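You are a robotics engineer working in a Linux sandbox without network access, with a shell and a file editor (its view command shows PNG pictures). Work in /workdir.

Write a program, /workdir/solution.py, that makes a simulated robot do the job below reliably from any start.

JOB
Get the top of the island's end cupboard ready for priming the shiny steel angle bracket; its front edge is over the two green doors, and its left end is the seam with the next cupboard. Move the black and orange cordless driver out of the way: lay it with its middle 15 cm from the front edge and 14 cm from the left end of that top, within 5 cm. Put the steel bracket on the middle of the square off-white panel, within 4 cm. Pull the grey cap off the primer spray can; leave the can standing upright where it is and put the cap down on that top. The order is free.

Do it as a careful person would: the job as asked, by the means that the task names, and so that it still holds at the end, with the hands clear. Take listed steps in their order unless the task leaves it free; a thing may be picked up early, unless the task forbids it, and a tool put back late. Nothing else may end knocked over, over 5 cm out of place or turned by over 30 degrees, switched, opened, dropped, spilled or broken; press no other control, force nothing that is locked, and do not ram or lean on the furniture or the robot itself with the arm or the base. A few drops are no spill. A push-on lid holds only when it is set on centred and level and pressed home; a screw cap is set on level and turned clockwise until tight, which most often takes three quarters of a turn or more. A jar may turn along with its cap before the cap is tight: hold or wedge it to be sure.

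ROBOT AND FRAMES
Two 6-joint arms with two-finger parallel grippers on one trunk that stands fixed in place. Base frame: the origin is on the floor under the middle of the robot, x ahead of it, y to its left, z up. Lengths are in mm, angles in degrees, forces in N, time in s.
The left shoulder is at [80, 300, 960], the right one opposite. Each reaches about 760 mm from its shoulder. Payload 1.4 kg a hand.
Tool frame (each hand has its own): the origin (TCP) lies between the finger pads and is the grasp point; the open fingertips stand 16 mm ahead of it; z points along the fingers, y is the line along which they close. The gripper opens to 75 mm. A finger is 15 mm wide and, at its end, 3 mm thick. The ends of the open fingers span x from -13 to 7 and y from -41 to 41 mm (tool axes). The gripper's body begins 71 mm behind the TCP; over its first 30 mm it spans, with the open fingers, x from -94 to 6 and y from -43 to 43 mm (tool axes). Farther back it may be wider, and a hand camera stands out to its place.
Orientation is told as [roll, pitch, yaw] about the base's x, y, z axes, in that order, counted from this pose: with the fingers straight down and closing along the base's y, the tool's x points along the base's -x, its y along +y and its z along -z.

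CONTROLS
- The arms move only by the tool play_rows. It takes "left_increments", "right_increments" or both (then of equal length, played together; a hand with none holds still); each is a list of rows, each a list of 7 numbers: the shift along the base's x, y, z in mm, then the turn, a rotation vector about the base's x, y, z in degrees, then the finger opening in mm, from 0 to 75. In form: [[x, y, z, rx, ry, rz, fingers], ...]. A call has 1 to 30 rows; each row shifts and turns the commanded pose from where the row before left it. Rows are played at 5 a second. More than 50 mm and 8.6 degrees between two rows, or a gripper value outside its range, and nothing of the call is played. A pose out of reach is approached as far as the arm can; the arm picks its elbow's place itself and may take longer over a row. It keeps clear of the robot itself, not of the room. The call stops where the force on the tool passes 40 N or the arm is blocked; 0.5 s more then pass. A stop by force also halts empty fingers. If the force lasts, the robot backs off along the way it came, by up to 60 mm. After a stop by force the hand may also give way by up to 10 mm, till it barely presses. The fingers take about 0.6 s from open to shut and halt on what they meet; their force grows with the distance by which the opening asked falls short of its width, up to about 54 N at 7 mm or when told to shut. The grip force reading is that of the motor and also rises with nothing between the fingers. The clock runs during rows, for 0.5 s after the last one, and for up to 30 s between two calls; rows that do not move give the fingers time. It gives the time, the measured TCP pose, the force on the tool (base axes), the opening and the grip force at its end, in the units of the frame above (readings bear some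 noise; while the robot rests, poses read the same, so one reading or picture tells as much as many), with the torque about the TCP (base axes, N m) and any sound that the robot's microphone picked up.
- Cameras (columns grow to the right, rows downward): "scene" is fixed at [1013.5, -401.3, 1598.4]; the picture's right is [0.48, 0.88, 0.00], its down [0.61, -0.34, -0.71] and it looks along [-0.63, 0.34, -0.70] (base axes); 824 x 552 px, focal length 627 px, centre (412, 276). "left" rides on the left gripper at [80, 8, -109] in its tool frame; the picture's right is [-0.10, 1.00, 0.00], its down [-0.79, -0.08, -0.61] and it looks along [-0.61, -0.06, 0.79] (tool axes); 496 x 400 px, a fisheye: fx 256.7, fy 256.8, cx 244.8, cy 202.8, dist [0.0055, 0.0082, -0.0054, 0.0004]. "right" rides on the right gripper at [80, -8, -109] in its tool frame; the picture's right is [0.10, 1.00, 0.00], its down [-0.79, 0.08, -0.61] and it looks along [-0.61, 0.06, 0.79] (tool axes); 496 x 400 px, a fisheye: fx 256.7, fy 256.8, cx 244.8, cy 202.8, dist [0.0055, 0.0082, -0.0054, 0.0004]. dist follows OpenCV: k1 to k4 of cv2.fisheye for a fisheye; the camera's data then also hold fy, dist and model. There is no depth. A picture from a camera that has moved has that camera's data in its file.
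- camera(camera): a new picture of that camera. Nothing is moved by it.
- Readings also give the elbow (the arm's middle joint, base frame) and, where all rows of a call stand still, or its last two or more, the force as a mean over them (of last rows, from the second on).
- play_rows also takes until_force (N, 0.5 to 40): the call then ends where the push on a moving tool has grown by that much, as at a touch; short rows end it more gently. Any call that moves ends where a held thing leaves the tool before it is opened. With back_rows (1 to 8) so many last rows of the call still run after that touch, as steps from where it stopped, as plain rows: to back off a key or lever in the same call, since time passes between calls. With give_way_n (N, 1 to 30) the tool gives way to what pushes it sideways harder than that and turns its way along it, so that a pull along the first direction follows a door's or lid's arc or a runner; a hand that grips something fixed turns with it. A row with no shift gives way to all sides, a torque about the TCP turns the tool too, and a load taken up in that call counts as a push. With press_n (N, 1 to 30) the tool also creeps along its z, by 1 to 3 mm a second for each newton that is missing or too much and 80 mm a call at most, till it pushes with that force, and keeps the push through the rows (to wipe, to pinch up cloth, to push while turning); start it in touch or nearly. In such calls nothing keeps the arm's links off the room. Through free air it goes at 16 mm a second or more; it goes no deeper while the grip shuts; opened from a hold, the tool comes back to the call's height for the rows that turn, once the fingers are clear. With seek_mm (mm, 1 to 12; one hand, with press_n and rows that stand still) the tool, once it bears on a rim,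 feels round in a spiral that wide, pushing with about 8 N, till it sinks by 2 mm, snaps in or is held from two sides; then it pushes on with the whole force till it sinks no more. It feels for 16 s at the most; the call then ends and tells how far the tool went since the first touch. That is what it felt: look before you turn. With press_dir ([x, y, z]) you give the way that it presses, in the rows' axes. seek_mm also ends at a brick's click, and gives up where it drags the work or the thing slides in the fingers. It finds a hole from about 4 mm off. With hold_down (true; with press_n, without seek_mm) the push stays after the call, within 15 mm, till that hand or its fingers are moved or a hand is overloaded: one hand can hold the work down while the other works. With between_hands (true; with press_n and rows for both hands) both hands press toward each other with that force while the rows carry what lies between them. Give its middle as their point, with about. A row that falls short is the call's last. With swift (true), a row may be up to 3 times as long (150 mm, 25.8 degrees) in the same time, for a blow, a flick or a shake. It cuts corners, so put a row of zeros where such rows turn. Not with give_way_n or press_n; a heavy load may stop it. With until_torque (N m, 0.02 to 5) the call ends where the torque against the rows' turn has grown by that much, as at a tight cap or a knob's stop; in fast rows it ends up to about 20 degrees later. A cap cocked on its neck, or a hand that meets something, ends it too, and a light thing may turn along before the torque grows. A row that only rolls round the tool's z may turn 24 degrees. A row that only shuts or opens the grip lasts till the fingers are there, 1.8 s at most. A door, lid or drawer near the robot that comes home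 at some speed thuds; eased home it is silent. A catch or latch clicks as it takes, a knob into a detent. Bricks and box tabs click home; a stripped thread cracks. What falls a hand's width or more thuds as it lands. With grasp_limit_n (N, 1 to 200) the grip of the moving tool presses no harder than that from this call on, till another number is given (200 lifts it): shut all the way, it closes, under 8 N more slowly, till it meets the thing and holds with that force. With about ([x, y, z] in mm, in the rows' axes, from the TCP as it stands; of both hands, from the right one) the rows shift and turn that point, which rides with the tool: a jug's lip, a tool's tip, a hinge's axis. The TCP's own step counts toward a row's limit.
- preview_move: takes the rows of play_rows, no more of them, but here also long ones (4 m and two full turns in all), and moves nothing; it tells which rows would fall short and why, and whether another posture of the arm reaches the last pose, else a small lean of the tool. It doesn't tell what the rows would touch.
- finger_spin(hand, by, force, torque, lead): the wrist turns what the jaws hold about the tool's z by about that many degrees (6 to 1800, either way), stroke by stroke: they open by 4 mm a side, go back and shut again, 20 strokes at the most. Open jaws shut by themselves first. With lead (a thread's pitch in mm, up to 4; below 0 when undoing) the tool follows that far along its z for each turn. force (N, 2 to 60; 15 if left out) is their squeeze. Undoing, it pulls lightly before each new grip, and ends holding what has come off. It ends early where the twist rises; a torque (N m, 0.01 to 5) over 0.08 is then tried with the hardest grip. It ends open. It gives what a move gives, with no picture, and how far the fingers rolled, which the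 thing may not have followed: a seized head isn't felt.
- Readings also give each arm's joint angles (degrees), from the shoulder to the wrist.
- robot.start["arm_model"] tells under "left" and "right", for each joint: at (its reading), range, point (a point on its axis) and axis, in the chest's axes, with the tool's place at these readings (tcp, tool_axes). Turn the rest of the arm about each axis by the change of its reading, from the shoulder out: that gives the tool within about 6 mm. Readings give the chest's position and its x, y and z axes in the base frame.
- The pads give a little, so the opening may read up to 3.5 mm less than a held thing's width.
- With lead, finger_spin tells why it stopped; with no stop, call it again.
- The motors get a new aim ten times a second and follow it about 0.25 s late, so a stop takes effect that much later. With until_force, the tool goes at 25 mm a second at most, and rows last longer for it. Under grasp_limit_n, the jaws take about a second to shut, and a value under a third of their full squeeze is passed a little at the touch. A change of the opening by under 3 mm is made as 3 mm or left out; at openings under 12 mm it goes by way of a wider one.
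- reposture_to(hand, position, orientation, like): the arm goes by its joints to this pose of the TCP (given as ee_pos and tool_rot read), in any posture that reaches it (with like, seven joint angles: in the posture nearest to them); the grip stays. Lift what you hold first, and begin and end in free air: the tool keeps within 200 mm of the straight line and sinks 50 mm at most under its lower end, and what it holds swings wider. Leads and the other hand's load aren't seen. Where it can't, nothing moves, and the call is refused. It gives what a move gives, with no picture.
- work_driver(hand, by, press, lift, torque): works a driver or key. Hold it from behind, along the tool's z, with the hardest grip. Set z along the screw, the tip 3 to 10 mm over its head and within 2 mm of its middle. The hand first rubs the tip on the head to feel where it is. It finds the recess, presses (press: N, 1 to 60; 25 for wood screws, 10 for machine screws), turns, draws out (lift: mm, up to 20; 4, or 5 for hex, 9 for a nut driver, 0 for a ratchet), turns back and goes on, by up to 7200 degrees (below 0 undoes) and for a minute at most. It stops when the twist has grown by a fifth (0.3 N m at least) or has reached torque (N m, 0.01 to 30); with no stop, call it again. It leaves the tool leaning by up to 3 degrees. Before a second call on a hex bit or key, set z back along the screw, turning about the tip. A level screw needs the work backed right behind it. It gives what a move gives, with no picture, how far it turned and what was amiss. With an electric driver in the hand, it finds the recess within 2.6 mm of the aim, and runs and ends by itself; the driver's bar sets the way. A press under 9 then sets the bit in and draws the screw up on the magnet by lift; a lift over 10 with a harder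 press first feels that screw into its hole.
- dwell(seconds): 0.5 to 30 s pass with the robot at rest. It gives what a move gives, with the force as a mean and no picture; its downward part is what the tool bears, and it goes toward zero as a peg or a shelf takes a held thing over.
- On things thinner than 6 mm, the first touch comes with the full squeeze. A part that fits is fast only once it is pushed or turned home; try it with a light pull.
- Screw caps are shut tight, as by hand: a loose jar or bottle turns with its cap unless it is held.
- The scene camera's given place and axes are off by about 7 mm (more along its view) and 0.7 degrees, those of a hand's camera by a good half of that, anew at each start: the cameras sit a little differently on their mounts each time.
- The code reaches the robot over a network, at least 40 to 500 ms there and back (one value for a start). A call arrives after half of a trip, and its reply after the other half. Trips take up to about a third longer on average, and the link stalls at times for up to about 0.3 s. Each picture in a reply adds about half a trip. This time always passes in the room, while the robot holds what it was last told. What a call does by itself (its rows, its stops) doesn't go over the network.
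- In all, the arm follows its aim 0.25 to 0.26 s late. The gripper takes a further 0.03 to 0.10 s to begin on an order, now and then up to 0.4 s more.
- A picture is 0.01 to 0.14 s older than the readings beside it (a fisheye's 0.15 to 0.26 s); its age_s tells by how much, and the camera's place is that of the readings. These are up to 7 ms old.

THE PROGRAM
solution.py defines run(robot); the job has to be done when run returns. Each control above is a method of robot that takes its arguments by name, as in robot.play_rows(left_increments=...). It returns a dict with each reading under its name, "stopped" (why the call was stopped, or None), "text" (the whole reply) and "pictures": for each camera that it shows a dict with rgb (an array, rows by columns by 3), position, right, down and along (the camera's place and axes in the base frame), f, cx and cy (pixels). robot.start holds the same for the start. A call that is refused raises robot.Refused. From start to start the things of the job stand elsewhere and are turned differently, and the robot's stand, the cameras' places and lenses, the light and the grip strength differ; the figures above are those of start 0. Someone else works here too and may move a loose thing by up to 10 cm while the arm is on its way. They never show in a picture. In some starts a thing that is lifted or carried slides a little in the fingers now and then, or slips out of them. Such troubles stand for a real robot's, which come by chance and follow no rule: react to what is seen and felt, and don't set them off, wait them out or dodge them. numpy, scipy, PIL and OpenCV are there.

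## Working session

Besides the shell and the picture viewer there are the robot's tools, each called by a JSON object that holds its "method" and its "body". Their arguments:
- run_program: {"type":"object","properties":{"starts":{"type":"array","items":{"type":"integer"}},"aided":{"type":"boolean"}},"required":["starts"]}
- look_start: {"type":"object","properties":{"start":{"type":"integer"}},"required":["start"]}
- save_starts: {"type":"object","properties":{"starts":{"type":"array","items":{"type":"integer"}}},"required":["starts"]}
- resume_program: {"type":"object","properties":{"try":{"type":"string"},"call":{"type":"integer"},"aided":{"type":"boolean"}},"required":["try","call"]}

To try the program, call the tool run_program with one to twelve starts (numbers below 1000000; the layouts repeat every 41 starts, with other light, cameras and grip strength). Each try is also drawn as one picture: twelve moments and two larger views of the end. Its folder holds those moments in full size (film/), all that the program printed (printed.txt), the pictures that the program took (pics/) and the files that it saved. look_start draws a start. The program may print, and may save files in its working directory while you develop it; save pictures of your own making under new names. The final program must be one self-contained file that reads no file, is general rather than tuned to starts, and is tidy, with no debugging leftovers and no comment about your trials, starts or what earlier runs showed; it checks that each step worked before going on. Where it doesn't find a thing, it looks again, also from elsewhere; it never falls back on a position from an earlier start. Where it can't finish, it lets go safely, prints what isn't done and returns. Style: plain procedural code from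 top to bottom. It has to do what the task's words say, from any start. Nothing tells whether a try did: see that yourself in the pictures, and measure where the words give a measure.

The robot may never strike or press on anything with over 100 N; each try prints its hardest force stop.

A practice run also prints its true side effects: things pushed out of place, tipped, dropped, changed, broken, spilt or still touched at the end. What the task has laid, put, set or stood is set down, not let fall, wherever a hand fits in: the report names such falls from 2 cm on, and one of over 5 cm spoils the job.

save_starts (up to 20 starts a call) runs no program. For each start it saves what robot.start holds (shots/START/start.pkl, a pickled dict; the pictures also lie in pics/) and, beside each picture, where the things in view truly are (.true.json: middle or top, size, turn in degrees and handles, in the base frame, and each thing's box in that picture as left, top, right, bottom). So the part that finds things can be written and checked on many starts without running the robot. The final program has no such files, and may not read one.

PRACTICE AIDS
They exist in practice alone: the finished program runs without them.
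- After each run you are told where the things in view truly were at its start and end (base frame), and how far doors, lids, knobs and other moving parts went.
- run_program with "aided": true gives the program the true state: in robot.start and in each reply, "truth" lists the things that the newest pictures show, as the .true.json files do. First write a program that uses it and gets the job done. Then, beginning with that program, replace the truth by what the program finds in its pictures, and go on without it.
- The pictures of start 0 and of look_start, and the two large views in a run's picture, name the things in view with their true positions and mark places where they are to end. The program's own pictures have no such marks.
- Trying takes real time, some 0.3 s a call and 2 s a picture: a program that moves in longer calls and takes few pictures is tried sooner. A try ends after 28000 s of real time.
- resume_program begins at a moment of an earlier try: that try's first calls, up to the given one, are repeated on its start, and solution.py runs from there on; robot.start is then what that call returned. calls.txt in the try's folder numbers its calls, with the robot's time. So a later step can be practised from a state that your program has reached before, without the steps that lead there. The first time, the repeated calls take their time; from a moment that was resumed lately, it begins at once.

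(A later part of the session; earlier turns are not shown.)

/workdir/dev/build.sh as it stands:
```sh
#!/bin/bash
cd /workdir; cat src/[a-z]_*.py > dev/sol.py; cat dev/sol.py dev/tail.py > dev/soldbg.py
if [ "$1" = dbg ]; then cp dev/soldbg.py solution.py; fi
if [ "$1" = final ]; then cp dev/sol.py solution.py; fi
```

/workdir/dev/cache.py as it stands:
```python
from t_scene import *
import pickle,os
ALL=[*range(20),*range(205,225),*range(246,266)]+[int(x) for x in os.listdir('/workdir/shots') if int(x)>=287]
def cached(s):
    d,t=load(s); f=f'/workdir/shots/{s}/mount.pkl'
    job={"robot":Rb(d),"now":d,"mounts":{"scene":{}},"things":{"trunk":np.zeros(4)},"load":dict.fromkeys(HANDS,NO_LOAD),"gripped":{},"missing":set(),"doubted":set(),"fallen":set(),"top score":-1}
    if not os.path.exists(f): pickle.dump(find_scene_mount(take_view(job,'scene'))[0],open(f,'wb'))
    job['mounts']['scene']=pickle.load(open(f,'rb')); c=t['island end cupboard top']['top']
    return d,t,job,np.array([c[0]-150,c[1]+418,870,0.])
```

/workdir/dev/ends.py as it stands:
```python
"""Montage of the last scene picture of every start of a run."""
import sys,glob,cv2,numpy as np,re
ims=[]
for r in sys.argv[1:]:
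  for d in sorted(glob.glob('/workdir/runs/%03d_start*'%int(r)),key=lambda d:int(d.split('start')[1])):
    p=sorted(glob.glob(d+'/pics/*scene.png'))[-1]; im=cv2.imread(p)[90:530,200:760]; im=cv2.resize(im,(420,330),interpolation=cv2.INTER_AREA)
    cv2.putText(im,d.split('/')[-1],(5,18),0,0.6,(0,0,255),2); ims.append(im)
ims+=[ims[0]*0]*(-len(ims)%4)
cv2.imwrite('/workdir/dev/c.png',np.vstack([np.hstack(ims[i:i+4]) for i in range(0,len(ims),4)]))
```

{"method": "run_program", "body": {"starts": [20,21,22,23,24,25,26,27,28,29]}}

```text
start 20: the program ran to its end; ended at 325 s after 121 calls; force stops 0; side effects: none; picture: runs/023_start20/film.png
truly, at the start (base frame, mm): cordless driver middle [389.0, 55.0, 903.0], turned -18.0 degrees; island end cupboard top top [450.0, -43.0, 870.0], turned -90.0 degrees; steel bracket middle [341.0, -165.0, 895.0], turned 100.0 degrees; primed panel middle [500.0, -250.0, 879.0], turned -90.0 degrees; spray can middle [577.0, 4.0, 959.0], turned -74.0 degrees; tool battery middle [437.0, 163.0, 908.0], turned -18.0 degrees; battery one release catch middle [491.0, 143.0, 907.0], turned to -0.0 degrees (shut 0.0, open 12.0); cordless driver trigger middle [413.0, 37.0, 902.0], slid to -0.0 (shut 0.0, open 9.0); cordless driver direction switch middle [329.0, -24.0, 899.0], slid to 0.0 (shut 0.0, open 14.0); cordless driver chuck middle [462.0, -28.0, 900.0], turned to 0.0 degrees (shut 0.0, open 360.0); lid middle [577.0, 4.0, 1043.0], turned -74.0 degrees
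truly, at the end (base frame, mm): cordless driver middle [449.0, 227.0, 903.0], turned -12.0 degrees; island end cupboard top top [450.0, -43.0, 870.0], turned -90.0 degrees; steel bracket middle [506.0, -248.0, 913.0], turned 99.0 degrees; primed panel middle [500.0, -250.0, 879.0], turned -90.0 degrees; spray can middle [578.0, 5.0, 959.0], turned -74.0 degrees; tool battery middle [485.0, 339.0, 908.0], turned -12.0 degrees
truly, parts that move: battery one release catch turns from 0 (shut) to 12 (open) degrees: -0 at the start, -0 to -0 on the way, -0 at the end; cordless driver trigger slides from 0 (shut) to 9 (open) mm: -0 at the start, -0 to -0 on the way, -0 at the end; cordless driver direction switch slides from 0 (shut) to 14 (open) mm: 0 at the start, 0 to 0 on the way, 0 at the end; cordless driver chuck turns from 0 (shut) to 360 (open) degrees: 0 at the start, -0.5 to 0.1 on the way, -0.5 at the end; island inner door turns from 0 (shut) to 100 (open) degrees: 0 at the start, 0 to 0 on the way, 0 at the end; island end door turns from 0 (shut) to 100 (open) degrees: 0 at the start, 0 to 0 on the way, 0 at the end
all done

start 21: the program ran to its end; ended at 272 s after 117 calls; force stops 0; side effects: none; picture: runs/023_start21/film.png
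truly, at the start (base frame, mm): cordless driver middle [389.0, 55.0, 903.0], turned -18.0 degrees; island end cupboard top top [450.0, -43.0, 870.0], turned -90.0 degrees; steel bracket middle [341.0, -216.0, 895.0], turned 108.0 degrees; primed panel middle [518.0, -319.0, 879.0], turned 176.0 degrees; spray can middle [469.0, -128.0, 959.0], turned 136.0 degrees; tool battery middle [437.0, 163.0, 908.0], turned -18.0 degrees; battery one release catch middle [491.0, 143.0, 907.0], turned to -0.0 degrees (shut 0.0, open 12.0); cordless driver trigger middle [413.0, 37.0, 902.0], slid to -0.0 (shut 0.0, open 9.0); cordless driver direction switch middle [329.0, -24.0, 899.0], slid to 0.0 (shut 0.0, open 14.0); cordless driver chuck middle [462.0, -28.0, 900.0], turned to 0.0 degrees (shut 0.0, open 360.0); lid middle [469.0, -128.0, 1043.0], turned 136.0 degrees
truly, at the end (base frame, mm): cordless driver middle [440.0, 228.0, 903.0], turned -14.0 degrees; island end cupboard top top [450.0, -43.0, 870.0], turned -90.0 degrees; steel bracket middle [529.0, -321.0, 913.0], turned 92.0 degrees; primed panel middle [518.0, -319.0, 879.0], turned 176.0 degrees; spray can middle [471.0, -129.0, 959.0], turned 137.0 degrees; lid middle [364.0, -371.0, 895.0], turned 78.0 degrees; tool battery middle [480.0, 339.0, 908.0], turned -14.0 degrees
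truly, parts that move: battery one release catch turns from 0 (shut) to 12 (open) degrees: -0 at the start, -0 to -0 on the way, -0 at the end; cordless driver trigger slides from 0 (shut) to 9 (open) mm: -0 at the start, -0 to -0 on the way, -0 at the end; cordless driver direction switch slides from 0 (shut) to 14 (open) mm: 0 at the start, 0 to 0 on the way, 0 at the end; cordless driver chuck turns from 0 (shut) to 360 (open) degrees: 0 at the start, 0 to 0.2 on the way, 0.2 at the end; island inner door turns from 0 (shut) to 100 (open) degrees: 0 at the start, 0 to 0 on the way, 0 at the end; island end door turns from 0 (shut) to 100 (open) degrees: 0 at the start, 0 to 0 on the way, 0 at the end
all done

start 22: the program ran to its end; ended at 339 s after 127 calls; force stops 0; side effects: none; picture: runs/023_start22/film.png
truly, at the start (base frame, mm): cordless driver middle [389.0, 55.0, 903.0], turned -18.0 degrees; island end cupboard top top [450.0, -43.0, 870.0], turned -90.0 degrees; steel bracket middle [358.0, -180.0, 895.0], turned -85.0 degrees; primed panel middle [508.0, -293.0, 879.0], turned -1.0 degrees; spray can middle [577.0, 37.0, 959.0], turned -73.0 degrees; tool battery middle [437.0, 163.0, 908.0], turned -18.0 degrees; battery one release catch middle [491.0, 143.0, 907.0], turned to -0.0 degrees (shut 0.0, open 12.0); cordless driver trigger middle [413.0, 37.0, 902.0], slid to -0.0 (shut 0.0, open 9.0); cordless driver direction switch middle [329.0, -24.0, 899.0], slid to 0.0 (shut 0.0, open 14.0); lid middle [577.0, 37.0, 1043.0], turned -73.0 degrees; cordless driver chuck middle [462.0, -28.0, 900.0], turned to 0.0 degrees (shut 0.0, open 360.0)
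truly, at the end (base frame, mm): cordless driver middle [433.0, 227.0, 903.0], turned -13.0 degrees; island end cupboard top top [450.0, -43.0, 870.0], turned -90.0 degrees; steel bracket middle [518.0, -296.0, 913.0], turned -86.0 degrees; primed panel middle [508.0, -293.0, 879.0], turned -1.0 degrees; spray can middle [580.0, 38.0, 959.0], turned -73.0 degrees; tool battery middle [471.0, 339.0, 908.0], turned -13.0 degrees
truly, parts that move: battery one release catch turns from 0 (shut) to 12 (open) degrees: -0 at the start, -0 to -0 on the way, -0 at the end; cordless driver trigger slides from 0 (shut) to 9 (open) mm: -0 at the start, -0 to -0 on the way, -0 at the end; cordless driver direction switch slides from 0 (shut) to 14 (open) mm: 0 at the start, 0 to 0 on the way, 0 at the end; cordless driver chuck turns from 0 (shut) to 360 (open) degrees: 0 at the start, -0.1 to 0 on the way, -0.1 at the end; island inner door turns from 0 (shut) to 100 (open) degrees: 0 at the start, 0 to 0 on the way, 0 at the end; island end door turns from 0 (shut) to 100 (open) degrees: 0 at the start, 0 to 0 on the way, 0 at the end
no longer at its place: bracket
all done

start 23: the program ran to its end; ended at 356 s after 149 calls; force stops 0; side effects: none; picture: runs/023_start23/film.png
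truly, at the start (base frame, mm): cordless driver middle [389.0, 55.0, 903.0], turned -18.0 degrees; island end cupboard top top [450.0, -43.0, 870.0], turned -90.0 degrees; steel bracket middle [350.0, -200.0, 895.0], turned -90.0 degrees; primed panel middle [493.0, -230.0, 879.0], turned 176.0 degrees; spray can middle [553.0, 11.0, 959.0], turned 68.0 degrees; tool battery middle [437.0, 163.0, 908.0], turned -18.0 degrees; battery one release catch middle [491.0, 143.0, 907.0], turned to -0.0 degrees (shut 0.0, open 12.0); cordless driver trigger middle [413.0, 37.0, 902.0], slid to -0.0 (shut 0.0, open 9.0); cordless driver direction switch middle [329.0, -24.0, 899.0], slid to 0.0 (shut 0.0, open 14.0); lid middle [553.0, 11.0, 1043.0], turned 68.0 degrees; cordless driver chuck middle [462.0, -28.0, 900.0], turned to 0.0 degrees (shut 0.0, open 360.0)
truly, at the end (base frame, mm): cordless driver middle [441.0, 227.0, 903.0], turned -14.0 degrees; island end cupboard top top [450.0, -43.0, 870.0], turned -90.0 degrees; steel bracket middle [497.0, -226.0, 913.0], turned -91.0 degrees; primed panel middle [493.0, -230.0, 879.0], turned 177.0 degrees; spray can middle [555.0, 14.0, 959.0], turned 68.0 degrees; tool battery middle [481.0, 337.0, 908.0], turned -14.0 degrees
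truly, parts that move: battery one release catch turns from 0 (shut) to 12 (open) degrees: -0 at the start, -0 to -0 on the way, -0 at the end; cordless driver trigger slides from 0 (shut) to 9 (open) mm: -0 at the start, -0 to -0 on the way, -0 at the end; cordless driver direction switch slides from 0 (shut) to 14 (open) mm: 0 at the start, 0 to 0 on the way, 0 at the end; cordless driver chuck turns from 0 (shut) to 360 (open) degrees: 0 at the start, -0.2 to 0 on the way, -0.2 at the end; island inner door turns from 0 (shut) to 100 (open) degrees: 0 at the start, 0 to 0 on the way, 0 at the end; island end door turns from 0 (shut) to 100 (open) degrees: 0 at the start, 0 to 0 on the way, 0 at the end
no longer at its place: bracket
no longer at its place: bracket
all done

start 24: the program ran to its end; ended at 313 s after 137 calls; force stops 0; side effects: none; picture: runs/023_start24/film.png
truly, at the start (base frame, mm): cordless driver middle [439.0, 55.0, 903.0], turned -18.0 degrees; island end cupboard top top [500.0, -43.0, 870.0], turned -90.0 degrees; steel bracket middle [540.0, -158.0, 895.0], turned 7.0 degrees; primed panel middle [563.0, -322.0, 879.0], turned -178.0 degrees; spray can middle [612.0, 59.0, 959.0], turned 105.0 degrees; tool battery middle [487.0, 163.0, 908.0], turned -18.0 degrees; battery one release catch middle [541.0, 143.0, 907.0], turned to -0.0 degrees (shut 0.0, open 12.0); cordless driver direction switch middle [379.0, -24.0, 899.0], slid to 0.0 (shut 0.0, open 14.0); cordless driver trigger middle [463.0, 37.0, 902.0], slid to -0.0 (shut 0.0, open 9.0); cordless driver chuck middle [512.0, -28.0, 900.0], turned to 0.0 degrees (shut 0.0, open 360.0); island end door middle [350.0, -250.0, 479.0], turned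 to 0.0 degrees (shut 0.0, open 100.0); lid middle [612.0, 59.0, 1043.0], turned 105.0 degrees; island inner door middle [350.0, 167.0, 479.0], turned to 0.0 degrees (shut 0.0, open 100.0)
truly, at the end (base frame, mm): cordless driver middle [490.0, 236.0, 903.0], turned -13.0 degrees; island end cupboard top top [500.0, -43.0, 870.0], turned -90.0 degrees; steel bracket middle [562.0, -337.0, 913.0], turned -23.0 degrees; primed panel middle [563.0, -322.0, 879.0], turned -178.0 degrees; spray can middle [613.0, 61.0, 959.0], turned 105.0 degrees
truly, parts that move: battery one release catch turns from 0 (shut) to 12 (open) degrees: -0 at the start, -0 to -0 on the way, -0 at the end; cordless driver direction switch slides from 0 (shut) to 14 (open) mm: 0 at the start, 0 to 0 on the way, 0 at the end; cordless driver trigger slides from 0 (shut) to 9 (open) mm: -0 at the start, -0 to -0 on the way, -0 at the end; cordless driver chuck turns from 0 (shut) to 360 (open) degrees: 0 at the start, 0 to 0 on the way, -0 at the end; island end door turns from 0 (shut) to 100 (open) degrees: 0 at the start, 0 to 0 on the way, 0 at the end; island inner door turns from 0 (shut) to 100 (open) degrees: 0 at the start, 0 to 0 on the way, 0 at the end
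all done

start 25: the program ran to its end; ended at 296 s after 119 calls; force stops 0; side effects: none; picture: runs/023_start25/film.png
truly, at the start (base frame, mm): cordless driver middle [389.0, 55.0, 903.0], turned -18.0 degrees; island end cupboard top top [450.0, -43.0, 870.0], turned -90.0 degrees; steel bracket middle [346.0, -193.0, 895.0], turned -99.0 degrees; primed panel middle [510.0, -230.0, 879.0], turned -100.0 degrees; spray can middle [549.0, 31.0, 959.0], turned -175.0 degrees; tool battery middle [437.0, 163.0, 908.0], turned -18.0 degrees; battery one release catch middle [491.0, 143.0, 907.0], turned to -0.0 degrees (shut 0.0, open 12.0); cordless driver trigger middle [413.0, 37.0, 902.0], slid to -0.0 (shut 0.0, open 9.0); cordless driver direction switch middle [329.0, -24.0, 899.0], slid to 0.0 (shut 0.0, open 14.0); lid middle [549.0, 31.0, 1043.0], turned -175.0 degrees; cordless driver chuck middle [462.0, -28.0, 900.0], turned to 0.0 degrees (shut 0.0, open 360.0)
truly, at the end (base frame, mm): cordless driver middle [436.0, 220.0, 903.0], turned -13.0 degrees; island end cupboard top top [450.0, -43.0, 870.0], turned -90.0 degrees; steel bracket middle [518.0, -236.0, 913.0], turned -99.0 degrees; primed panel middle [510.0, -230.0, 879.0], turned -100.0 degrees; spray can middle [557.0, 30.0, 959.0], turned -177.0 degrees; tool battery middle [475.0, 331.0, 908.0], turned -13.0 degrees
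truly, parts that move: battery one release catch turns from 0 (shut) to 12 (open) degrees: -0 at the start, -0 to -0 on the way, -0 at the end; cordless driver trigger slides from 0 (shut) to 9 (open) mm: -0 at the start, -0 to -0 on the way, -0 at the end; cordless driver direction switch slides from 0 (shut) to 14 (open) mm: 0 at the start, 0 to 0 on the way, 0 at the end; cordless driver chuck turns from 0 (shut) to 360 (open) degrees: 0 at the start, -0.1 to 0 on the way, -0.1 at the end; island inner door turns from 0 (shut) to 100 (open) degrees: 0 at the start, 0 to 0 on the way, 0 at the end; island end door turns from 0 (shut) to 100 (open) degrees: 0 at the start, 0 to 0 on the way, 0 at the end
all done

start 26: the program ran to its end; ended at 346 s after 129 calls; force stops 0; side effects: none; picture: runs/023_start26/film.png
truly, at the start (base frame, mm): cordless driver middle [389.0, 55.0, 903.0], turned -18.0 degrees; island end cupboard top top [450.0, -43.0, 870.0], turned -90.0 degrees; steel bracket middle [350.0, -200.0, 895.0], turned -90.0 degrees; primed panel middle [514.0, -257.0, 879.0], turned -5.0 degrees; spray can middle [555.0, -9.0, 959.0], turned 123.0 degrees; tool battery middle [437.0, 163.0, 908.0], turned -18.0 degrees; battery one release catch middle [491.0, 143.0, 907.0], turned to -0.0 degrees (shut 0.0, open 12.0); cordless driver trigger middle [413.0, 37.0, 902.0], slid to -0.0 (shut 0.0, open 9.0); cordless driver direction switch middle [329.0, -24.0, 899.0], slid to 0.0 (shut 0.0, open 14.0); cordless driver chuck middle [462.0, -28.0, 900.0], turned to 0.0 degrees (shut 0.0, open 360.0); lid middle [555.0, -9.0, 1043.0], turned 123.0 degrees
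truly, at the end (base frame, mm): cordless driver middle [430.0, 219.0, 903.0], turned -13.0 degrees; island end cupboard top top [450.0, -43.0, 870.0], turned -90.0 degrees; steel bracket middle [513.0, -252.0, 913.0], turned -90.0 degrees; primed panel middle [514.0, -257.0, 879.0], turned -5.0 degrees; spray can middle [560.0, -10.0, 959.0], turned 121.0 degrees; tool battery middle [469.0, 330.0, 908.0], turned -13.0 degrees
truly, parts that move: battery one release catch turns from 0 (shut) to 12 (open) degrees: -0 at the start, -0 to -0 on the way, -0 at the end; cordless driver trigger slides from 0 (shut) to 9 (open) mm: -0 at the start, -0 to -0 on the way, -0 at the end; cordless driver direction switch slides from 0 (shut) to 14 (open) mm: 0 at the start, 0 to 0 on the way, 0 at the end; cordless driver chuck turns from 0 (shut) to 360 (open) degrees: 0 at the start, -0.6 to 0.1 on the way, -0.6 at the end; island inner door turns from 0 (shut) to 100 (open) degrees: 0 at the start, 0 to 0 on the way, 0 at the end; island end door turns from 0 (shut) to 100 (open) degrees: 0 at the start, 0 to 0 on the way, 0 at the end
a move was stopped: stopped in row 30 (left hand): the arm was blocked; the commanded pose is now the measured one
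no longer at its place: bracket
all done

start 27: the program ran to its end; ended at 429 s after 164 calls; force stops 0; side effects: none; picture: runs/023_start27/film.png
truly, at the start (base frame, mm): cordless driver middle [389.0, 105.0, 903.0], turned -18.0 degrees; island end cupboard top top [450.0, 7.0, 870.0], turned -90.0 degrees; steel bracket middle [344.0, -174.0, 895.0], turned -98.0 degrees; primed panel middle [533.0, -215.0, 879.0], turned 6.0 degrees; spray can middle [577.0, -30.0, 959.0], turned 91.0 degrees; tool battery middle [437.0, 213.0, 908.0], turned -18.0 degrees; battery one release catch middle [491.0, 193.0, 907.0], turned to -0.0 degrees (shut 0.0, open 12.0); cordless driver trigger middle [413.0, 87.0, 902.0], slid to -0.0 (shut 0.0, open 9.0); cordless driver direction switch middle [329.0, 26.0, 899.0], slid to 0.0 (shut 0.0, open 14.0); cordless driver chuck middle [462.0, 22.0, 900.0], turned to 0.0 degrees (shut 0.0, open 360.0); lid middle [577.0, -30.0, 1043.0], turned 91.0 degrees
truly, at the end (base frame, mm): cordless driver middle [436.0, 268.0, 903.0], turned -13.0 degrees; island end cupboard top top [450.0, 7.0, 870.0], turned -90.0 degrees; steel bracket middle [534.0, -218.0, 913.0], turned -97.0 degrees; primed panel middle [533.0, -215.0, 879.0], turned 6.0 degrees; spray can middle [578.0, -35.0, 959.0], turned 91.0 degrees; lid middle [383.0, -368.0, 895.0], turned 50.0 degrees; tool battery middle [476.0, 379.0, 908.0], turned -13.0 degrees
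truly, parts that move: battery one release catch turns from 0 (shut) to 12 (open) degrees: -0 at the start, -0 to -0 on the way, -0 at the end; cordless driver trigger slides from 0 (shut) to 9 (open) mm: -0 at the start, -0 to -0 on the way, -0 at the end; cordless driver direction switch slides from 0 (shut) to 14 (open) mm: 0 at the start, 0 to 0 on the way, 0 at the end; cordless driver chuck turns from 0 (shut) to 360 (open) degrees: 0 at the start, -0.5 to 0 on the way, -0.5 at the end; island inner door turns from 0 (shut) to 100 (open) degrees: 0 at the start, 0 to 0 on the way, 0 at the end; island end door turns from 0 (shut) to 100 (open) degrees: 0 at the start, 0 to 0 on the way, 0 at the end
the right hand does not see the bracket where it should be
no longer at its place: bracket
no longer at its place: bracket
all done

start 28: the program ran to its end; ended at 342 s after 140 calls; force stops 0; side effects: none; picture: runs/023_start28/film.png
truly, at the start (base frame, mm): cordless driver middle [389.0, 55.0, 903.0], turned -18.0 degrees; island end cupboard top top [450.0, -43.0, 870.0], turned -90.0 degrees; steel bracket middle [361.0, -217.0, 895.0], turned 78.0 degrees; primed panel middle [521.0, -293.0, 879.0], turned -176.0 degrees; spray can middle [555.0, 26.0, 959.0], turned 173.0 degrees; tool battery middle [437.0, 163.0, 908.0], turned -18.0 degrees; battery one release catch middle [491.0, 143.0, 907.0], turned to -0.0 degrees (shut 0.0, open 12.0); cordless driver trigger middle [413.0, 37.0, 902.0], slid to -0.0 (shut 0.0, open 9.0); cordless driver direction switch middle [329.0, -24.0, 899.0], slid to 0.0 (shut 0.0, open 14.0); lid middle [555.0, 26.0, 1043.0], turned 173.0 degrees; cordless driver chuck middle [462.0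, -28.0, 900.0], turned to 0.0 degrees (shut 0.0, open 360.0)
truly, at the end (base frame, mm): cordless driver middle [440.0, 234.0, 903.0], turned -14.0 degrees; island end cupboard top top [450.0, -43.0, 870.0], turned -90.0 degrees; steel bracket middle [523.0, -288.0, 913.0], turned 79.0 degrees; primed panel middle [521.0, -293.0, 879.0], turned -176.0 degrees; spray can middle [558.0, 26.0, 959.0], turned 173.0 degrees; tool battery middle [480.0, 345.0, 908.0], turned -14.0 degrees
truly, parts that move: battery one release catch turns from 0 (shut) to 12 (open) degrees: -0 at the start, -0 to -0 on the way, -0 at the end; cordless driver trigger slides from 0 (shut) to 9 (open) mm: -0 at the start, -0 to -0 on the way, -0 at the end; cordless driver direction switch slides from 0 (shut) to 14 (open) mm: 0 at the start, 0 to 0 on the way, 0 at the end; cordless driver chuck turns from 0 (shut) to 360 (open) degrees: 0 at the start, 0 to 0.4 on the way, 0.4 at the end; island inner door turns from 0 (shut) to 100 (open) degrees: 0 at the start, 0 to 0 on the way, 0 at the end; island end door turns from 0 (shut) to 100 (open) degrees: 0 at the start, 0 to 0 on the way, 0 at the end
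the right hand does not see the bracket where it should be
all done

start 29: the program ran to its end; ended at 275 s after 113 calls; force stops 0; side effects: none; picture: runs/023_start29/film.png
truly, at the start (base frame, mm): cordless driver middle [389.0, 55.0, 903.0], turned -18.0 degrees; island end cupboard top top [450.0, -43.0, 870.0], turned -90.0 degrees; steel bracket middle [350.0, -175.0, 895.0], turned 74.0 degrees; primed panel middle [509.0, -229.0, 879.0], turned 0.0 degrees; spray can middle [564.0, -63.0, 959.0], turned -21.0 degrees; tool battery middle [437.0, 163.0, 908.0], turned -18.0 degrees; battery one release catch middle [491.0, 143.0, 907.0], turned to -0.0 degrees (shut 0.0, open 12.0); cordless driver trigger middle [413.0, 37.0, 902.0], slid to -0.0 (shut 0.0, open 9.0); cordless driver direction switch middle [329.0, -24.0, 899.0], slid to 0.0 (shut 0.0, open 14.0); cordless driver chuck middle [462.0, -28.0, 900.0], turned to 0.0 degrees (shut 0.0, open 360.0); lid middle [564.0, -63.0, 1043.0], turned -21.0 degrees
truly, at the end (base frame, mm): cordless driver middle [442.0, 231.0, 903.0], turned 2.0 degrees; island end cupboard top top [450.0, -43.0, 870.0], turned -90.0 degrees; steel bracket middle [517.0, -233.0, 913.0], turned 74.0 degrees; primed panel middle [509.0, -229.0, 879.0], turned 0.0 degrees; spray can middle [568.0, -65.0, 959.0], turned -21.0 degrees; lid middle [364.0, -401.0, 895.0], turned -77.0 degrees; tool battery middle [451.0, 349.0, 908.0], turned 2.0 degrees
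truly, parts that move: battery one release catch turns from 0 (shut) to 12 (open) degrees: -0 at the start, -0 to -0 on the way, -0 at the end; cordless driver trigger slides from 0 (shut) to 9 (open) mm: -0 at the start, -0 to -0 on the way, -0 at the end; cordless driver direction switch slides from 0 (shut) to 14 (open) mm: 0 at the start, 0 to 0 on the way, 0 at the end; cordless driver chuck turns from 0 (shut) to 360 (open) degrees: 0 at the start, 0 to 0.2 on the way, 0.2 at the end; island inner door turns from 0 (shut) to 100 (open) degrees: 0 at the start, 0 to 0 on the way, 0 at the end; island end door turns from 0 (shut) to 100 (open) degrees: 0 at the start, 0 to 0 on the way, 0 at the end
all done
```

```bash
cd /workdir; md5sum solution.py; python3 dev/ends.py 23; ls runs/023_start26 | head; cat runs/023_start26/printed.txt; cut -c1-200 runs/023_start26/calls.txt | sed -n 1,130p
```

```text
a8afbe63a1937ef6ff880ce8b71bea04  solution.py
calls.txt
film
film.png
pics
printed.txt
solution.py
a move was stopped: stopped in row 30 (left hand): the arm was blocked; the commanded pose is now the measured one
no longer at its place: bracket
all done
1 0.8 s camera
2 1.7 s camera
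3 3.7 s camera
4 19.4 s play_rows
5 23.5 s play_rows
6 23.8 s camera
7 24.7 s camera
8 39.1 s play_rows
9 41.4 s play_rows
10 41.7 s camera
11 43.5 s camera
12 48.7 s play_rows
13 50.1 s play_rows
14 50.3 s camera
15 52.0 s camera
16 55.3 s play_rows
17 56.6 s play_rows
18 56.9 s camera
19 58.6 s camera
20 62.2 s play_rows
21 64.1 s play_rows
22 67.3 s play_rows
23 69.4 s play_rows
24 71.0 s play_rows
25 78.5 s play_rows
26 80.1 s play_rows
27 80.3 s camera
28 83.7 s play_rows
29 85.2 s play_rows
30 86.8 s play_rows
31 88.5 s play_rows
32 91.7 s play_rows
33 93.3 s play_rows
34 96.4 s play_rows
35 103.2 s play_rows
36 105.6 s play_rows
37 105.8 s camera
38 106.9 s camera
39 123.2 s play_rows
40 126.1 s play_rows
41 126.4 s camera
42 128.2 s camera
43 133.3 s play_rows
44 134.9 s play_rows
45 135.3 s camera
46 136.8 s camera
47 139.8 s play_rows
48 141.1 s play_rows
49 142.5 s play_rows
50 142.7 s camera
51 144.2 s camera
52 147.4 s play_rows
53 148.8 s play_rows
54 150.2 s play_rows
55 151.7 s play_rows
56 158.5 s play_rows
57 161.5 s play_rows
58 161.7 s camera
59 163.0 s camera
60 167.4 s play_rows
61 168.8 s play_rows
62 169.0 s camera
63 170.3 s camera
64 173.4 s play_rows
65 175.0 s play_rows
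66 175.2 s camera
67 176.2 s camera
68 179.6 s play_rows
69 181.1 s play_rows
70 183.9 s play_rows
71 191.2 s play_rows
72 193.9 s play_rows
73 200.7 s play_rows
74 204.1 s play_rows
75 212.2 s play_rows
76 213.4 s play_rows
77 213.6 s camera
78 216.8 s play_rows
79 218.3 s play_rows
80 219.9 s play_rows
81 221.5 s play_rows
82 223.4 s play_rows
83 224.8 s play_rows
84 226.5 s play_rows
85 229.7 s play_rows
86 237.0 s play_rows
87 238.6 s play_rows
88 240.2 s play_rows
89 243.3 s play_rows
90 250.1 s play_rows
91 253.1 s play_rows
92 253.3 s camera
93 254.3 s camera
94 263.4 s play_rows
95 263.7 s camera
96 265.6 s camera
97 270.5 s play_rows
98 270.7 s camera
99 275.6 s play_rows
100 280.4 s play_rows
101 280.6 s camera
102 281.6 s camera
103 292.5 s play_rows
104 292.7 s camera
105 294.7 s camera
106 299.6 s play_rows
107 299.8 s camera
108 301.7 s camera
109 304.5 s play_rows
110 304.9 s camera
111 306.7 s camera
112 309.7 s play_rows
113 311.4 s play_rows
114 313.0 s play_rows
115 315.1 s play_rows
116 320.7 s play_rows
117 322.2 s play_rows
118 322.5 s camera
119 325.9 s play_rows
120 327.5 s play_rows
121 329.1 s play_rows
122 330.6 s play_rows
123 332.4 s play_rows
124 333.9 s play_rows
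125 335.6 s play_rows
126 339.0 s play_rows
127 344.9 s play_rows
128 345.2 s camera
129 346.2 s camera
```

View /workdir/dev/c.png

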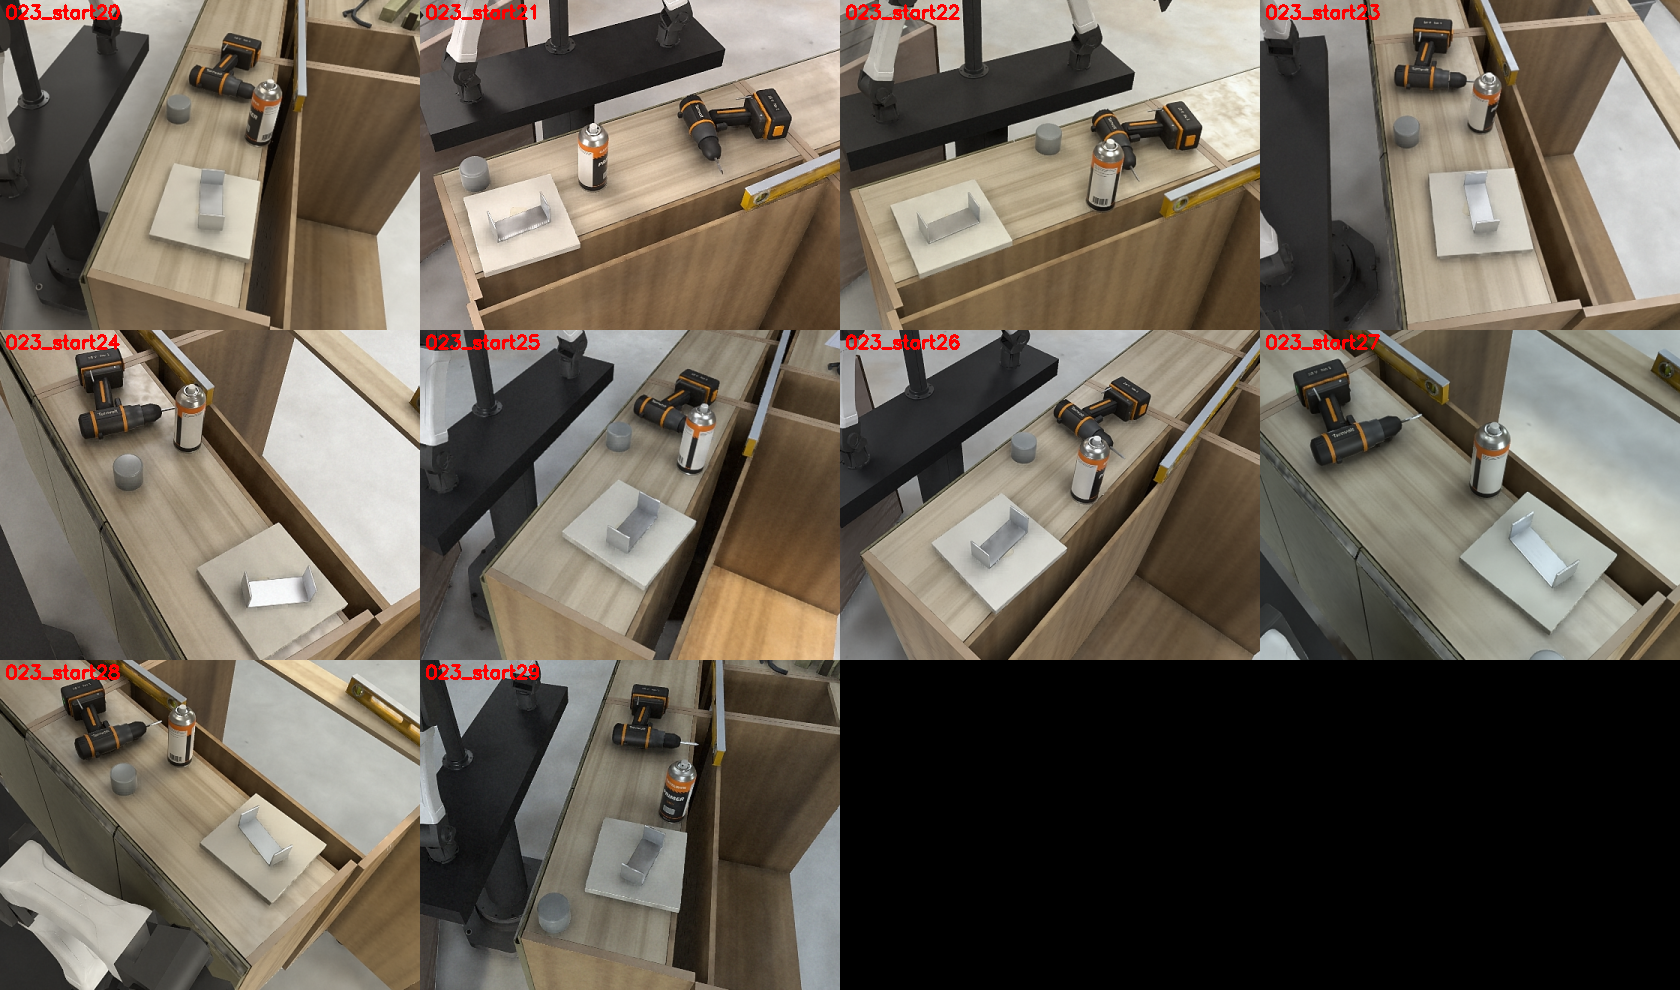

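```bash
cd /workdir; for s in 22 23 26 27 28; do echo $s; ls runs/023_start$s/pics | grep png | tr '\n' ' '; echo; done
cat > dev/seq.py <<'EOF'
import sys,glob,cv2,numpy as np
d=sys.argv[1]; lo=int(sys.argv[2]); hi=int(sys.argv[3]); ims=[]
for p in sorted(glob.glob(d+'/pics/*.png')):
    n=int(p.split('/')[-1].split('_')[0])
    if lo<=n<=hi:
        im=cv2.imread(p)
        if 'scene' in p: im=im[90:552,150:750]
        im=cv2.resize(im,(400,310),interpolation=cv2.INTER_AREA); cv2.putText(im,p.split('/')[-1],(5,18),0,0.6,(0,0,255),2); ims.append(im)
ims+=[ims[0]*0]*(-len(ims)%4)
cv2.imwrite(sys.argv[4],np.vstack([np.hstack(ims[i:i+4]) for i in range(0,len(ims),4)]))
EOF
```

```text
22
000_left.png 000_right.png 000_scene.png 001_scene.png 002_scene.png 003_scene.png 007_scene.png 008_scene.png 012_scene.png 013_left.png 016_scene.png 017_left.png 019_scene.png 020_left.png 031_scene.png 045_scene.png 046_scene.png 050_scene.png 051_right.png 054_scene.png 055_right.png 057_scene.png 058_right.png 064_scene.png 065_left.png 068_scene.png 069_left.png 071_scene.png 072_left.png 086_scene.png 106_scene.png 107_scene.png 109_scene.png 110_right.png 112_scene.png 115_scene.png 116_scene.png 118_scene.png 119_right.png 121_scene.png 122_right.png 125_scene.png 126_right.png 132_scene.png 145_scene.png 146_scene.png 
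23
000_left.png 000_right.png 000_scene.png 001_scene.png 002_scene.png 003_scene.png 007_scene.png 008_scene.png 012_scene.png 013_left.png 016_scene.png 017_left.png 019_scene.png 020_left.png 031_scene.png 045_scene.png 046_scene.png 050_scene.png 051_right.png 055_scene.png 056_right.png 059_scene.png 064_scene.png 065_scene.png 069_scene.png 070_right.png 073_scene.png 074_right.png 077_scene.png 082_scene.png 083_scene.png 085_scene.png 086_right.png 089_scene.png 090_right.png 092_scene.png 093_right.png 100_scene.png 112_scene.png 113_scene.png 117_scene.png 118_right.png 120_scene.png 121_right.png 125_scene.png 126_right.png 133_scene.png 134_left.png 136_scene.png 137_left.png 139_scene.png 140_left.png 153_scene.png 169_scene.png 170_scene.png 
26
000_left.png 000_right.png 000_scene.png 001_scene.png 002_scene.png 003_scene.png 007_scene.png 008_scene.png 012_scene.png 013_left.png 017_scene.png 018_left.png 022_scene.png 023_left.png 034_scene.png 047_scene.png 048_scene.png 052_scene.png 053_right.png 057_scene.png 058_right.png 063_scene.png 064_right.png 073_scene.png 074_left.png 077_scene.png 078_left.png 081_scene.png 082_left.png 094_scene.png 112_scene.png 113_scene.png 115_scene.png 116_right.png 118_scene.png 121_scene.png 122_scene.png 124_scene.png 125_right.png 127_scene.png 128_right.png 130_scene.png 131_right.png 139_scene.png 150_scene.png 151_scene.png 
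27
000_left.png 000_right.png 000_scene.png 001_scene.png 002_scene.png 003_scene.png 007_scene.png 008_scene.png 009_scene.png 013_scene.png 014_left.png 018_scene.png 019_left.png 021_scene.png 022_left.png 033_scene.png 047_scene.png 048_scene.png 049_scene.png 053_scene.png 054_left.png 057_scene.png 058_left.png 061_scene.png 062_left.png 068_scene.png 069_right.png 071_scene.png 072_right.png 077_scene.png 078_right.png 096_scene.png 113_scene.png 114_scene.png 115_scene.png 117_scene.png 118_right.png 120_scene.png 121_right.png 124_scene.png 125_scene.png 126_scene.png 128_left.png 132_right.png 136_scene.png 138_scene.png 139_scene.png 140_scene.png 142_scene.png 143_right.png 146_scene.png 147_right.png 149_scene.png 152_scene.png 153_scene.png 154_scene.png 156_scene.png 157_right.png 160_scene.png 161_right.png 163_scene.png 164_right.png 170_scene.png 183_scene.png 184_scene.png 185_scene.png 
28
000_left.png 000_right.png 000_scene.png 001_scene.png 002_scene.png 003_scene.png 007_scene.png 008_scene.png 009_scene.png 013_scene.png 014_left.png 017_scene.png 018_left.png 023_scene.png 024_left.png 036_scene.png 051_scene.png 052_scene.png 053_scene.png 057_scene.png 058_right.png 061_scene.png 062_right.png 064_scene.png 065_right.png 072_scene.png 073_left.png 076_scene.png 077_left.png 081_scene.png 082_left.png 097_scene.png 117_scene.png 118_scene.png 119_scene.png 121_scene.png 122_right.png 124_scene.png 125_right.png 128_scene.png 129_scene.png 130_scene.png 132_scene.png 133_right.png 136_scene.png 137_right.png 139_scene.png 140_right.png 146_scene.png 158_scene.png 159_scene.png 160_scene.png 
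```

```bash
cd /workdir; python3 dev/seq.py runs/023_start23 45 100 dev/m0.png; python3 dev/seq.py runs/023_start27 113 170 dev/m1.png
```

```text
(no output)
```

View /workdir/dev/m0.png

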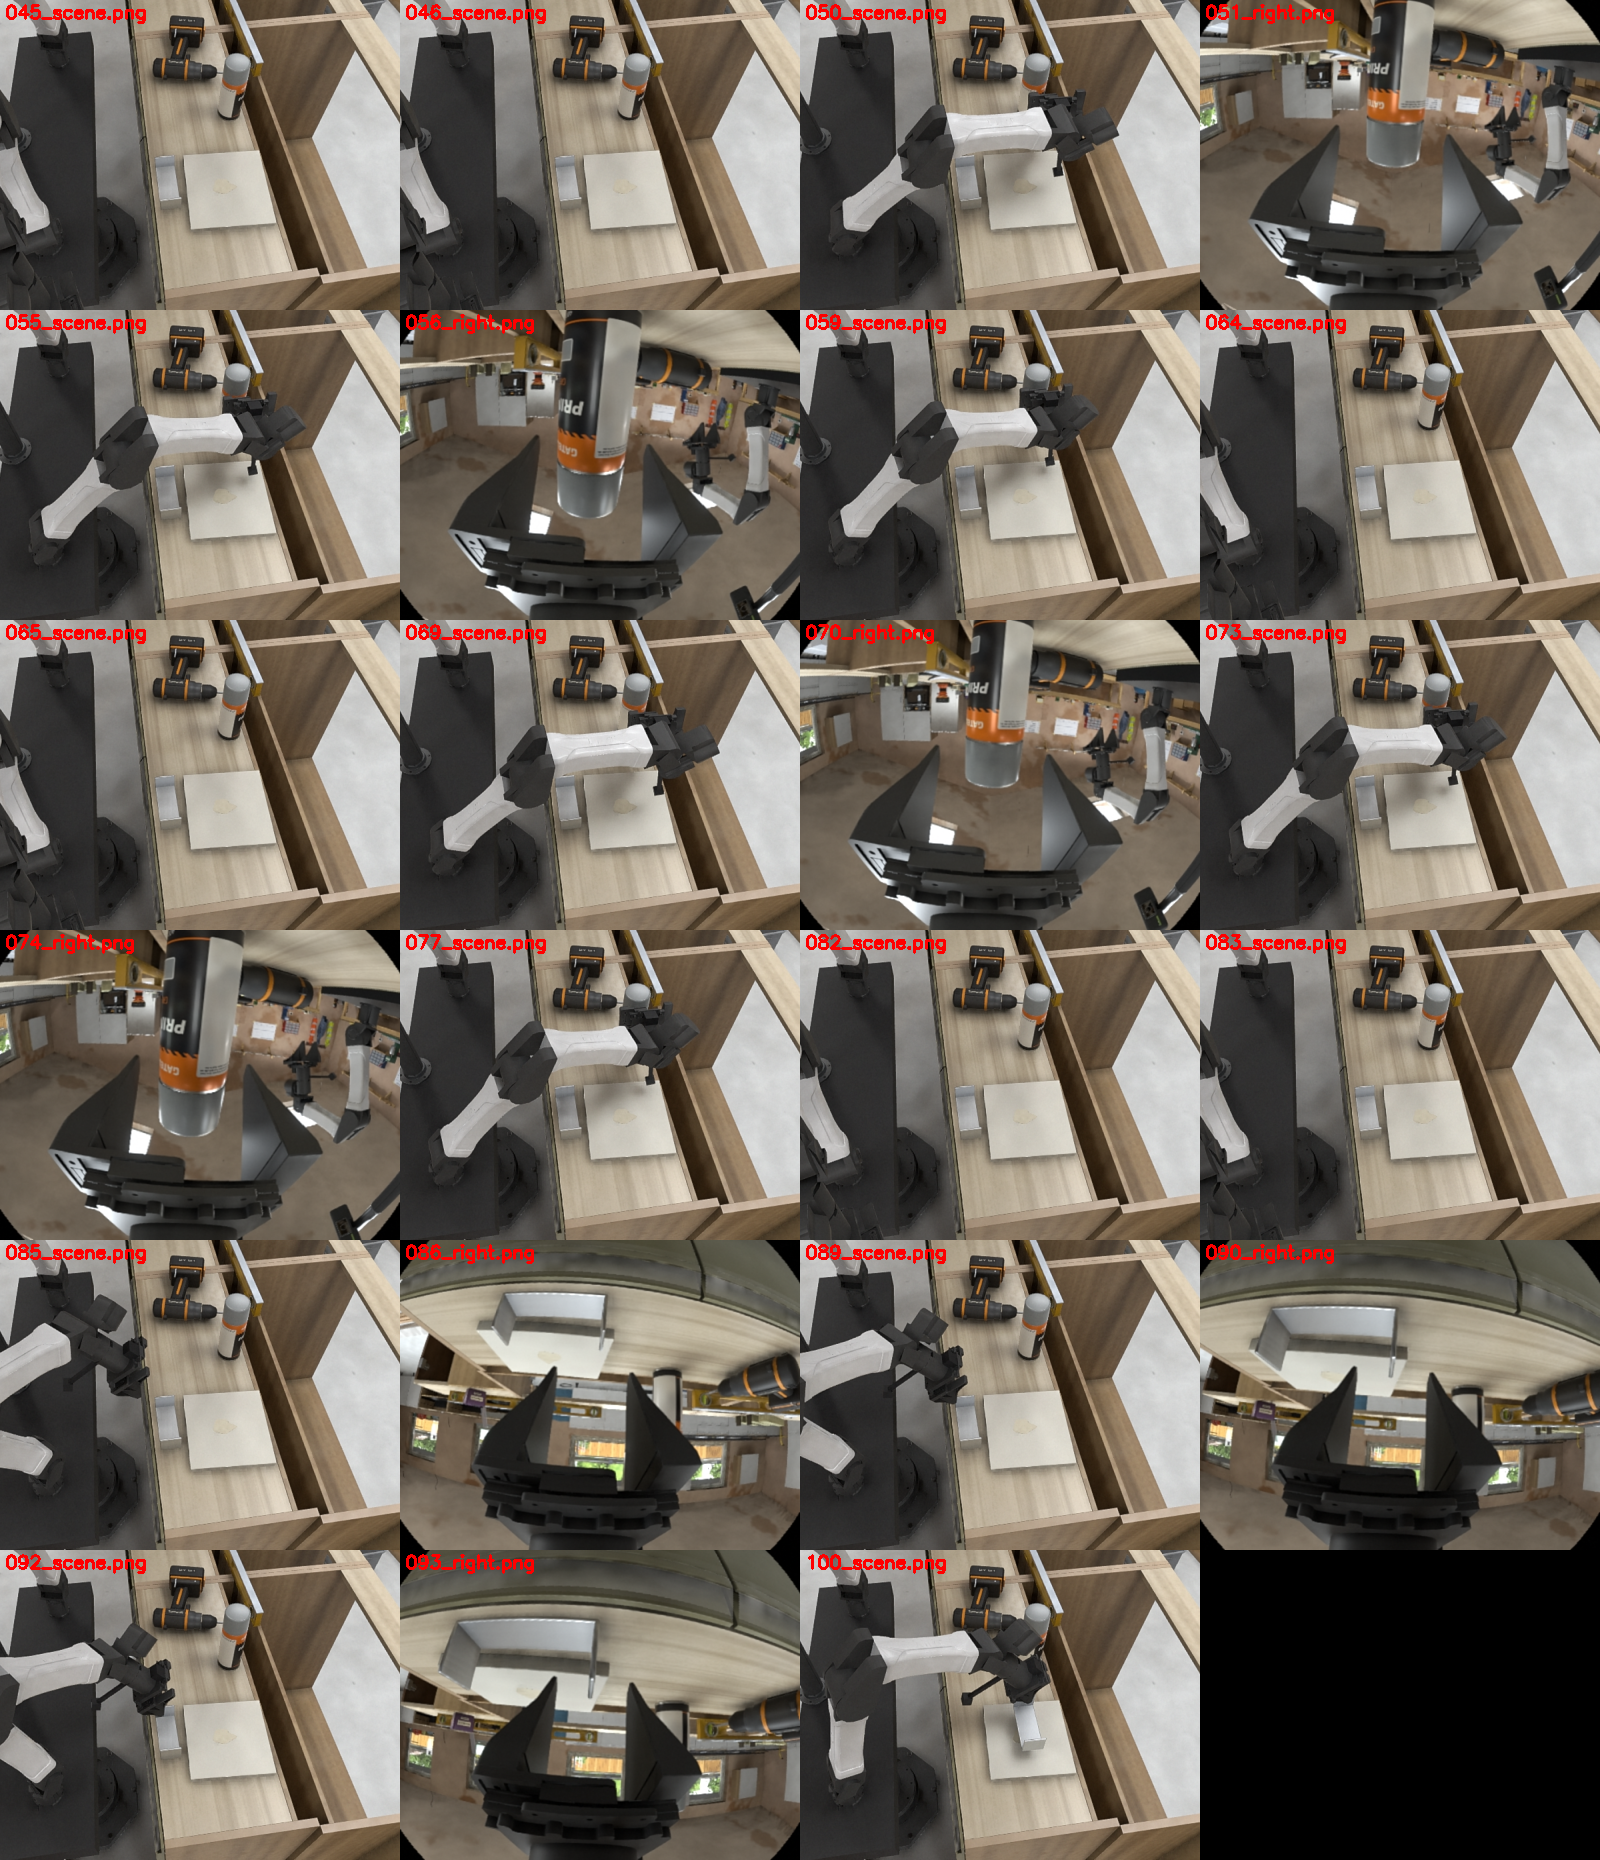

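View /workdir/dev/m1.png

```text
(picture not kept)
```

```bash
cd /workdir; cp solution.py dev/final_v1.py; mkdir -p dev/src_v1; cp src/*.py dev/src_v1/; dev/build.sh dbg; cat dev/replay.py; cat dev/t_false.py
```

```text
"""Recorded views of a run."""
import sys,time; sys.path.insert(0,'/workdir/dev')
from common import loadpic,glob,pickle,os,json
import numpy as np, cv2, sol
from sol import *
from t_mount import draw
np.set_printoptions(precision=1,suppress=True,linewidth=200)
class Rb:
    def __init__(s,path): s.path=path
    def camera(s,camera): return {'pictures':{camera:loadpic(s.path)}}
def views(run,start):
    d=f'/workdir/runs/{int(run):03d}_start{start}'; out={}
    pics=[p for p in sorted(glob.glob(d+'/pics/*.png')) if not os.path.basename(p).startswith('000')]
    mounts=pickle.load(open(d+'/mounts.pkl','rb')); f=open(d+'/views.pkl','rb')
    while True:
        try: n,cam,now,things,load=pickle.load(f)
        except EOFError: break
        assert cam in pics[n-1]
        out[n]=(cam,{'robot':Rb(pics[n-1]),'now':now,'things':things,'load':load,'mounts':mounts,'missing':set(),'gripped':{},'grips':{}})
    return out
def picture(job,view,shade=True):
    im=loadpic(job['robot'].path)['rgb'][:,:,::-1].copy()
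    if shade: im[view['free']<(130 if 'pivot' in view else 800)]//=2
    return im
def others(job,v,name,base,st,im):
    for o in job['things']:
        if o in SHAPES and o not in(name,'trunk'):
            p=job['things'][o]; q=np.r_[to_base(st,to_local(base,p[:3])),p[3]+st[3]-base[3],st[4:]]
            try: draw(v,SHAPES[o],q,im,(0,0,255))
            except Exception as e: pass
"""true score, error and the best false score of every thing, with a given z slack for the scene camera"""
from cache import *
import pickle
np.set_printoptions(precision=2)
ZS=float(sys.argv[1])
def loc(view,name,centre,shifts,yaws):
    slack=np.array([300,300,ZS,300 if SYMMETRY[name] else .01,.01,.01]); out=[]
    for place,_ in search(view,name,centre,shifts,yaws):
        st,sc=refine(view,SHAPES[name],np.r_[place,0,0],np.r_[place,0,0],slack)
        mid=np.mean([p.mean(0) for _,p,_ in SHAPES[name]],0)[2]
        st[:3]+=(st[:3]+mid*UP-view['at'])*(place[2]-st[2])/(st[2]+mid-view['at'][2]); out.append((st,sc))
    return out
R={n:[] for n in NM}
for s in sorted(ALL)[20:]:
    d,t,job,top=cached(s); job['things']['top']=top; v=take_view(job,'scene')
    for n in ('can','driver','panel','bracket'):
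        if NM[n] not in t: continue
        fits=[]
        for along in np.arange(0.125,1,0.25)*TOP_LENGTH:
            c=to_base(top,(150,-along,0)); spots=free_spots(job,n,c+grid(range(-156,157,6),range(-108,109,6),[0]))
            f=loc(v,n,c,spots-c,np.arange(0,SYMMETRY[n] or 1,10)); fits+=f; st,sc=best_fit(f)
            if sc>0.37: fits+=loc(v,n,st[:3],NEARBY,[st[3]])
        e=np.array([np.linalg.norm(f[0][:2]-t[NM[n]]['centre'][:2]) for f in fits]); sc=np.array([f[1] for f in fits]); ok=e<25
        i=np.argmax(sc*ok); R[n].append((s,sc[i]*ok[i],e[i],(sc*~ok).max(),e[np.argmax(sc*~ok)]))
        job['things'][n]=fits[i][0][:4]
        if n in TALL: hide(v,SHAPES[n],job['things'][n],2)
for n in R:
    M=np.array(R[n]); print(ZS,n,'mean',M[:,1:4].mean(0),'low',M[np.argsort(M[:,1])[:5]][:,:2].tolist().__repr__()[:0],[(int(a),round(b,2)) for a,b in M[np.argsort(M[:,1])[:6]][:,:2].tolist()],'\n    false',[(int(a),round(b,2),int(c)) for a,b,c in M[np.argsort(-M[:,3])[:6]][:,[0,3,4]].tolist()],'\n    err',[(int(a),int(b)) for a,b in M[np.argsort(-M[:,2])[:6]][:,[0,2]].tolist()])
```

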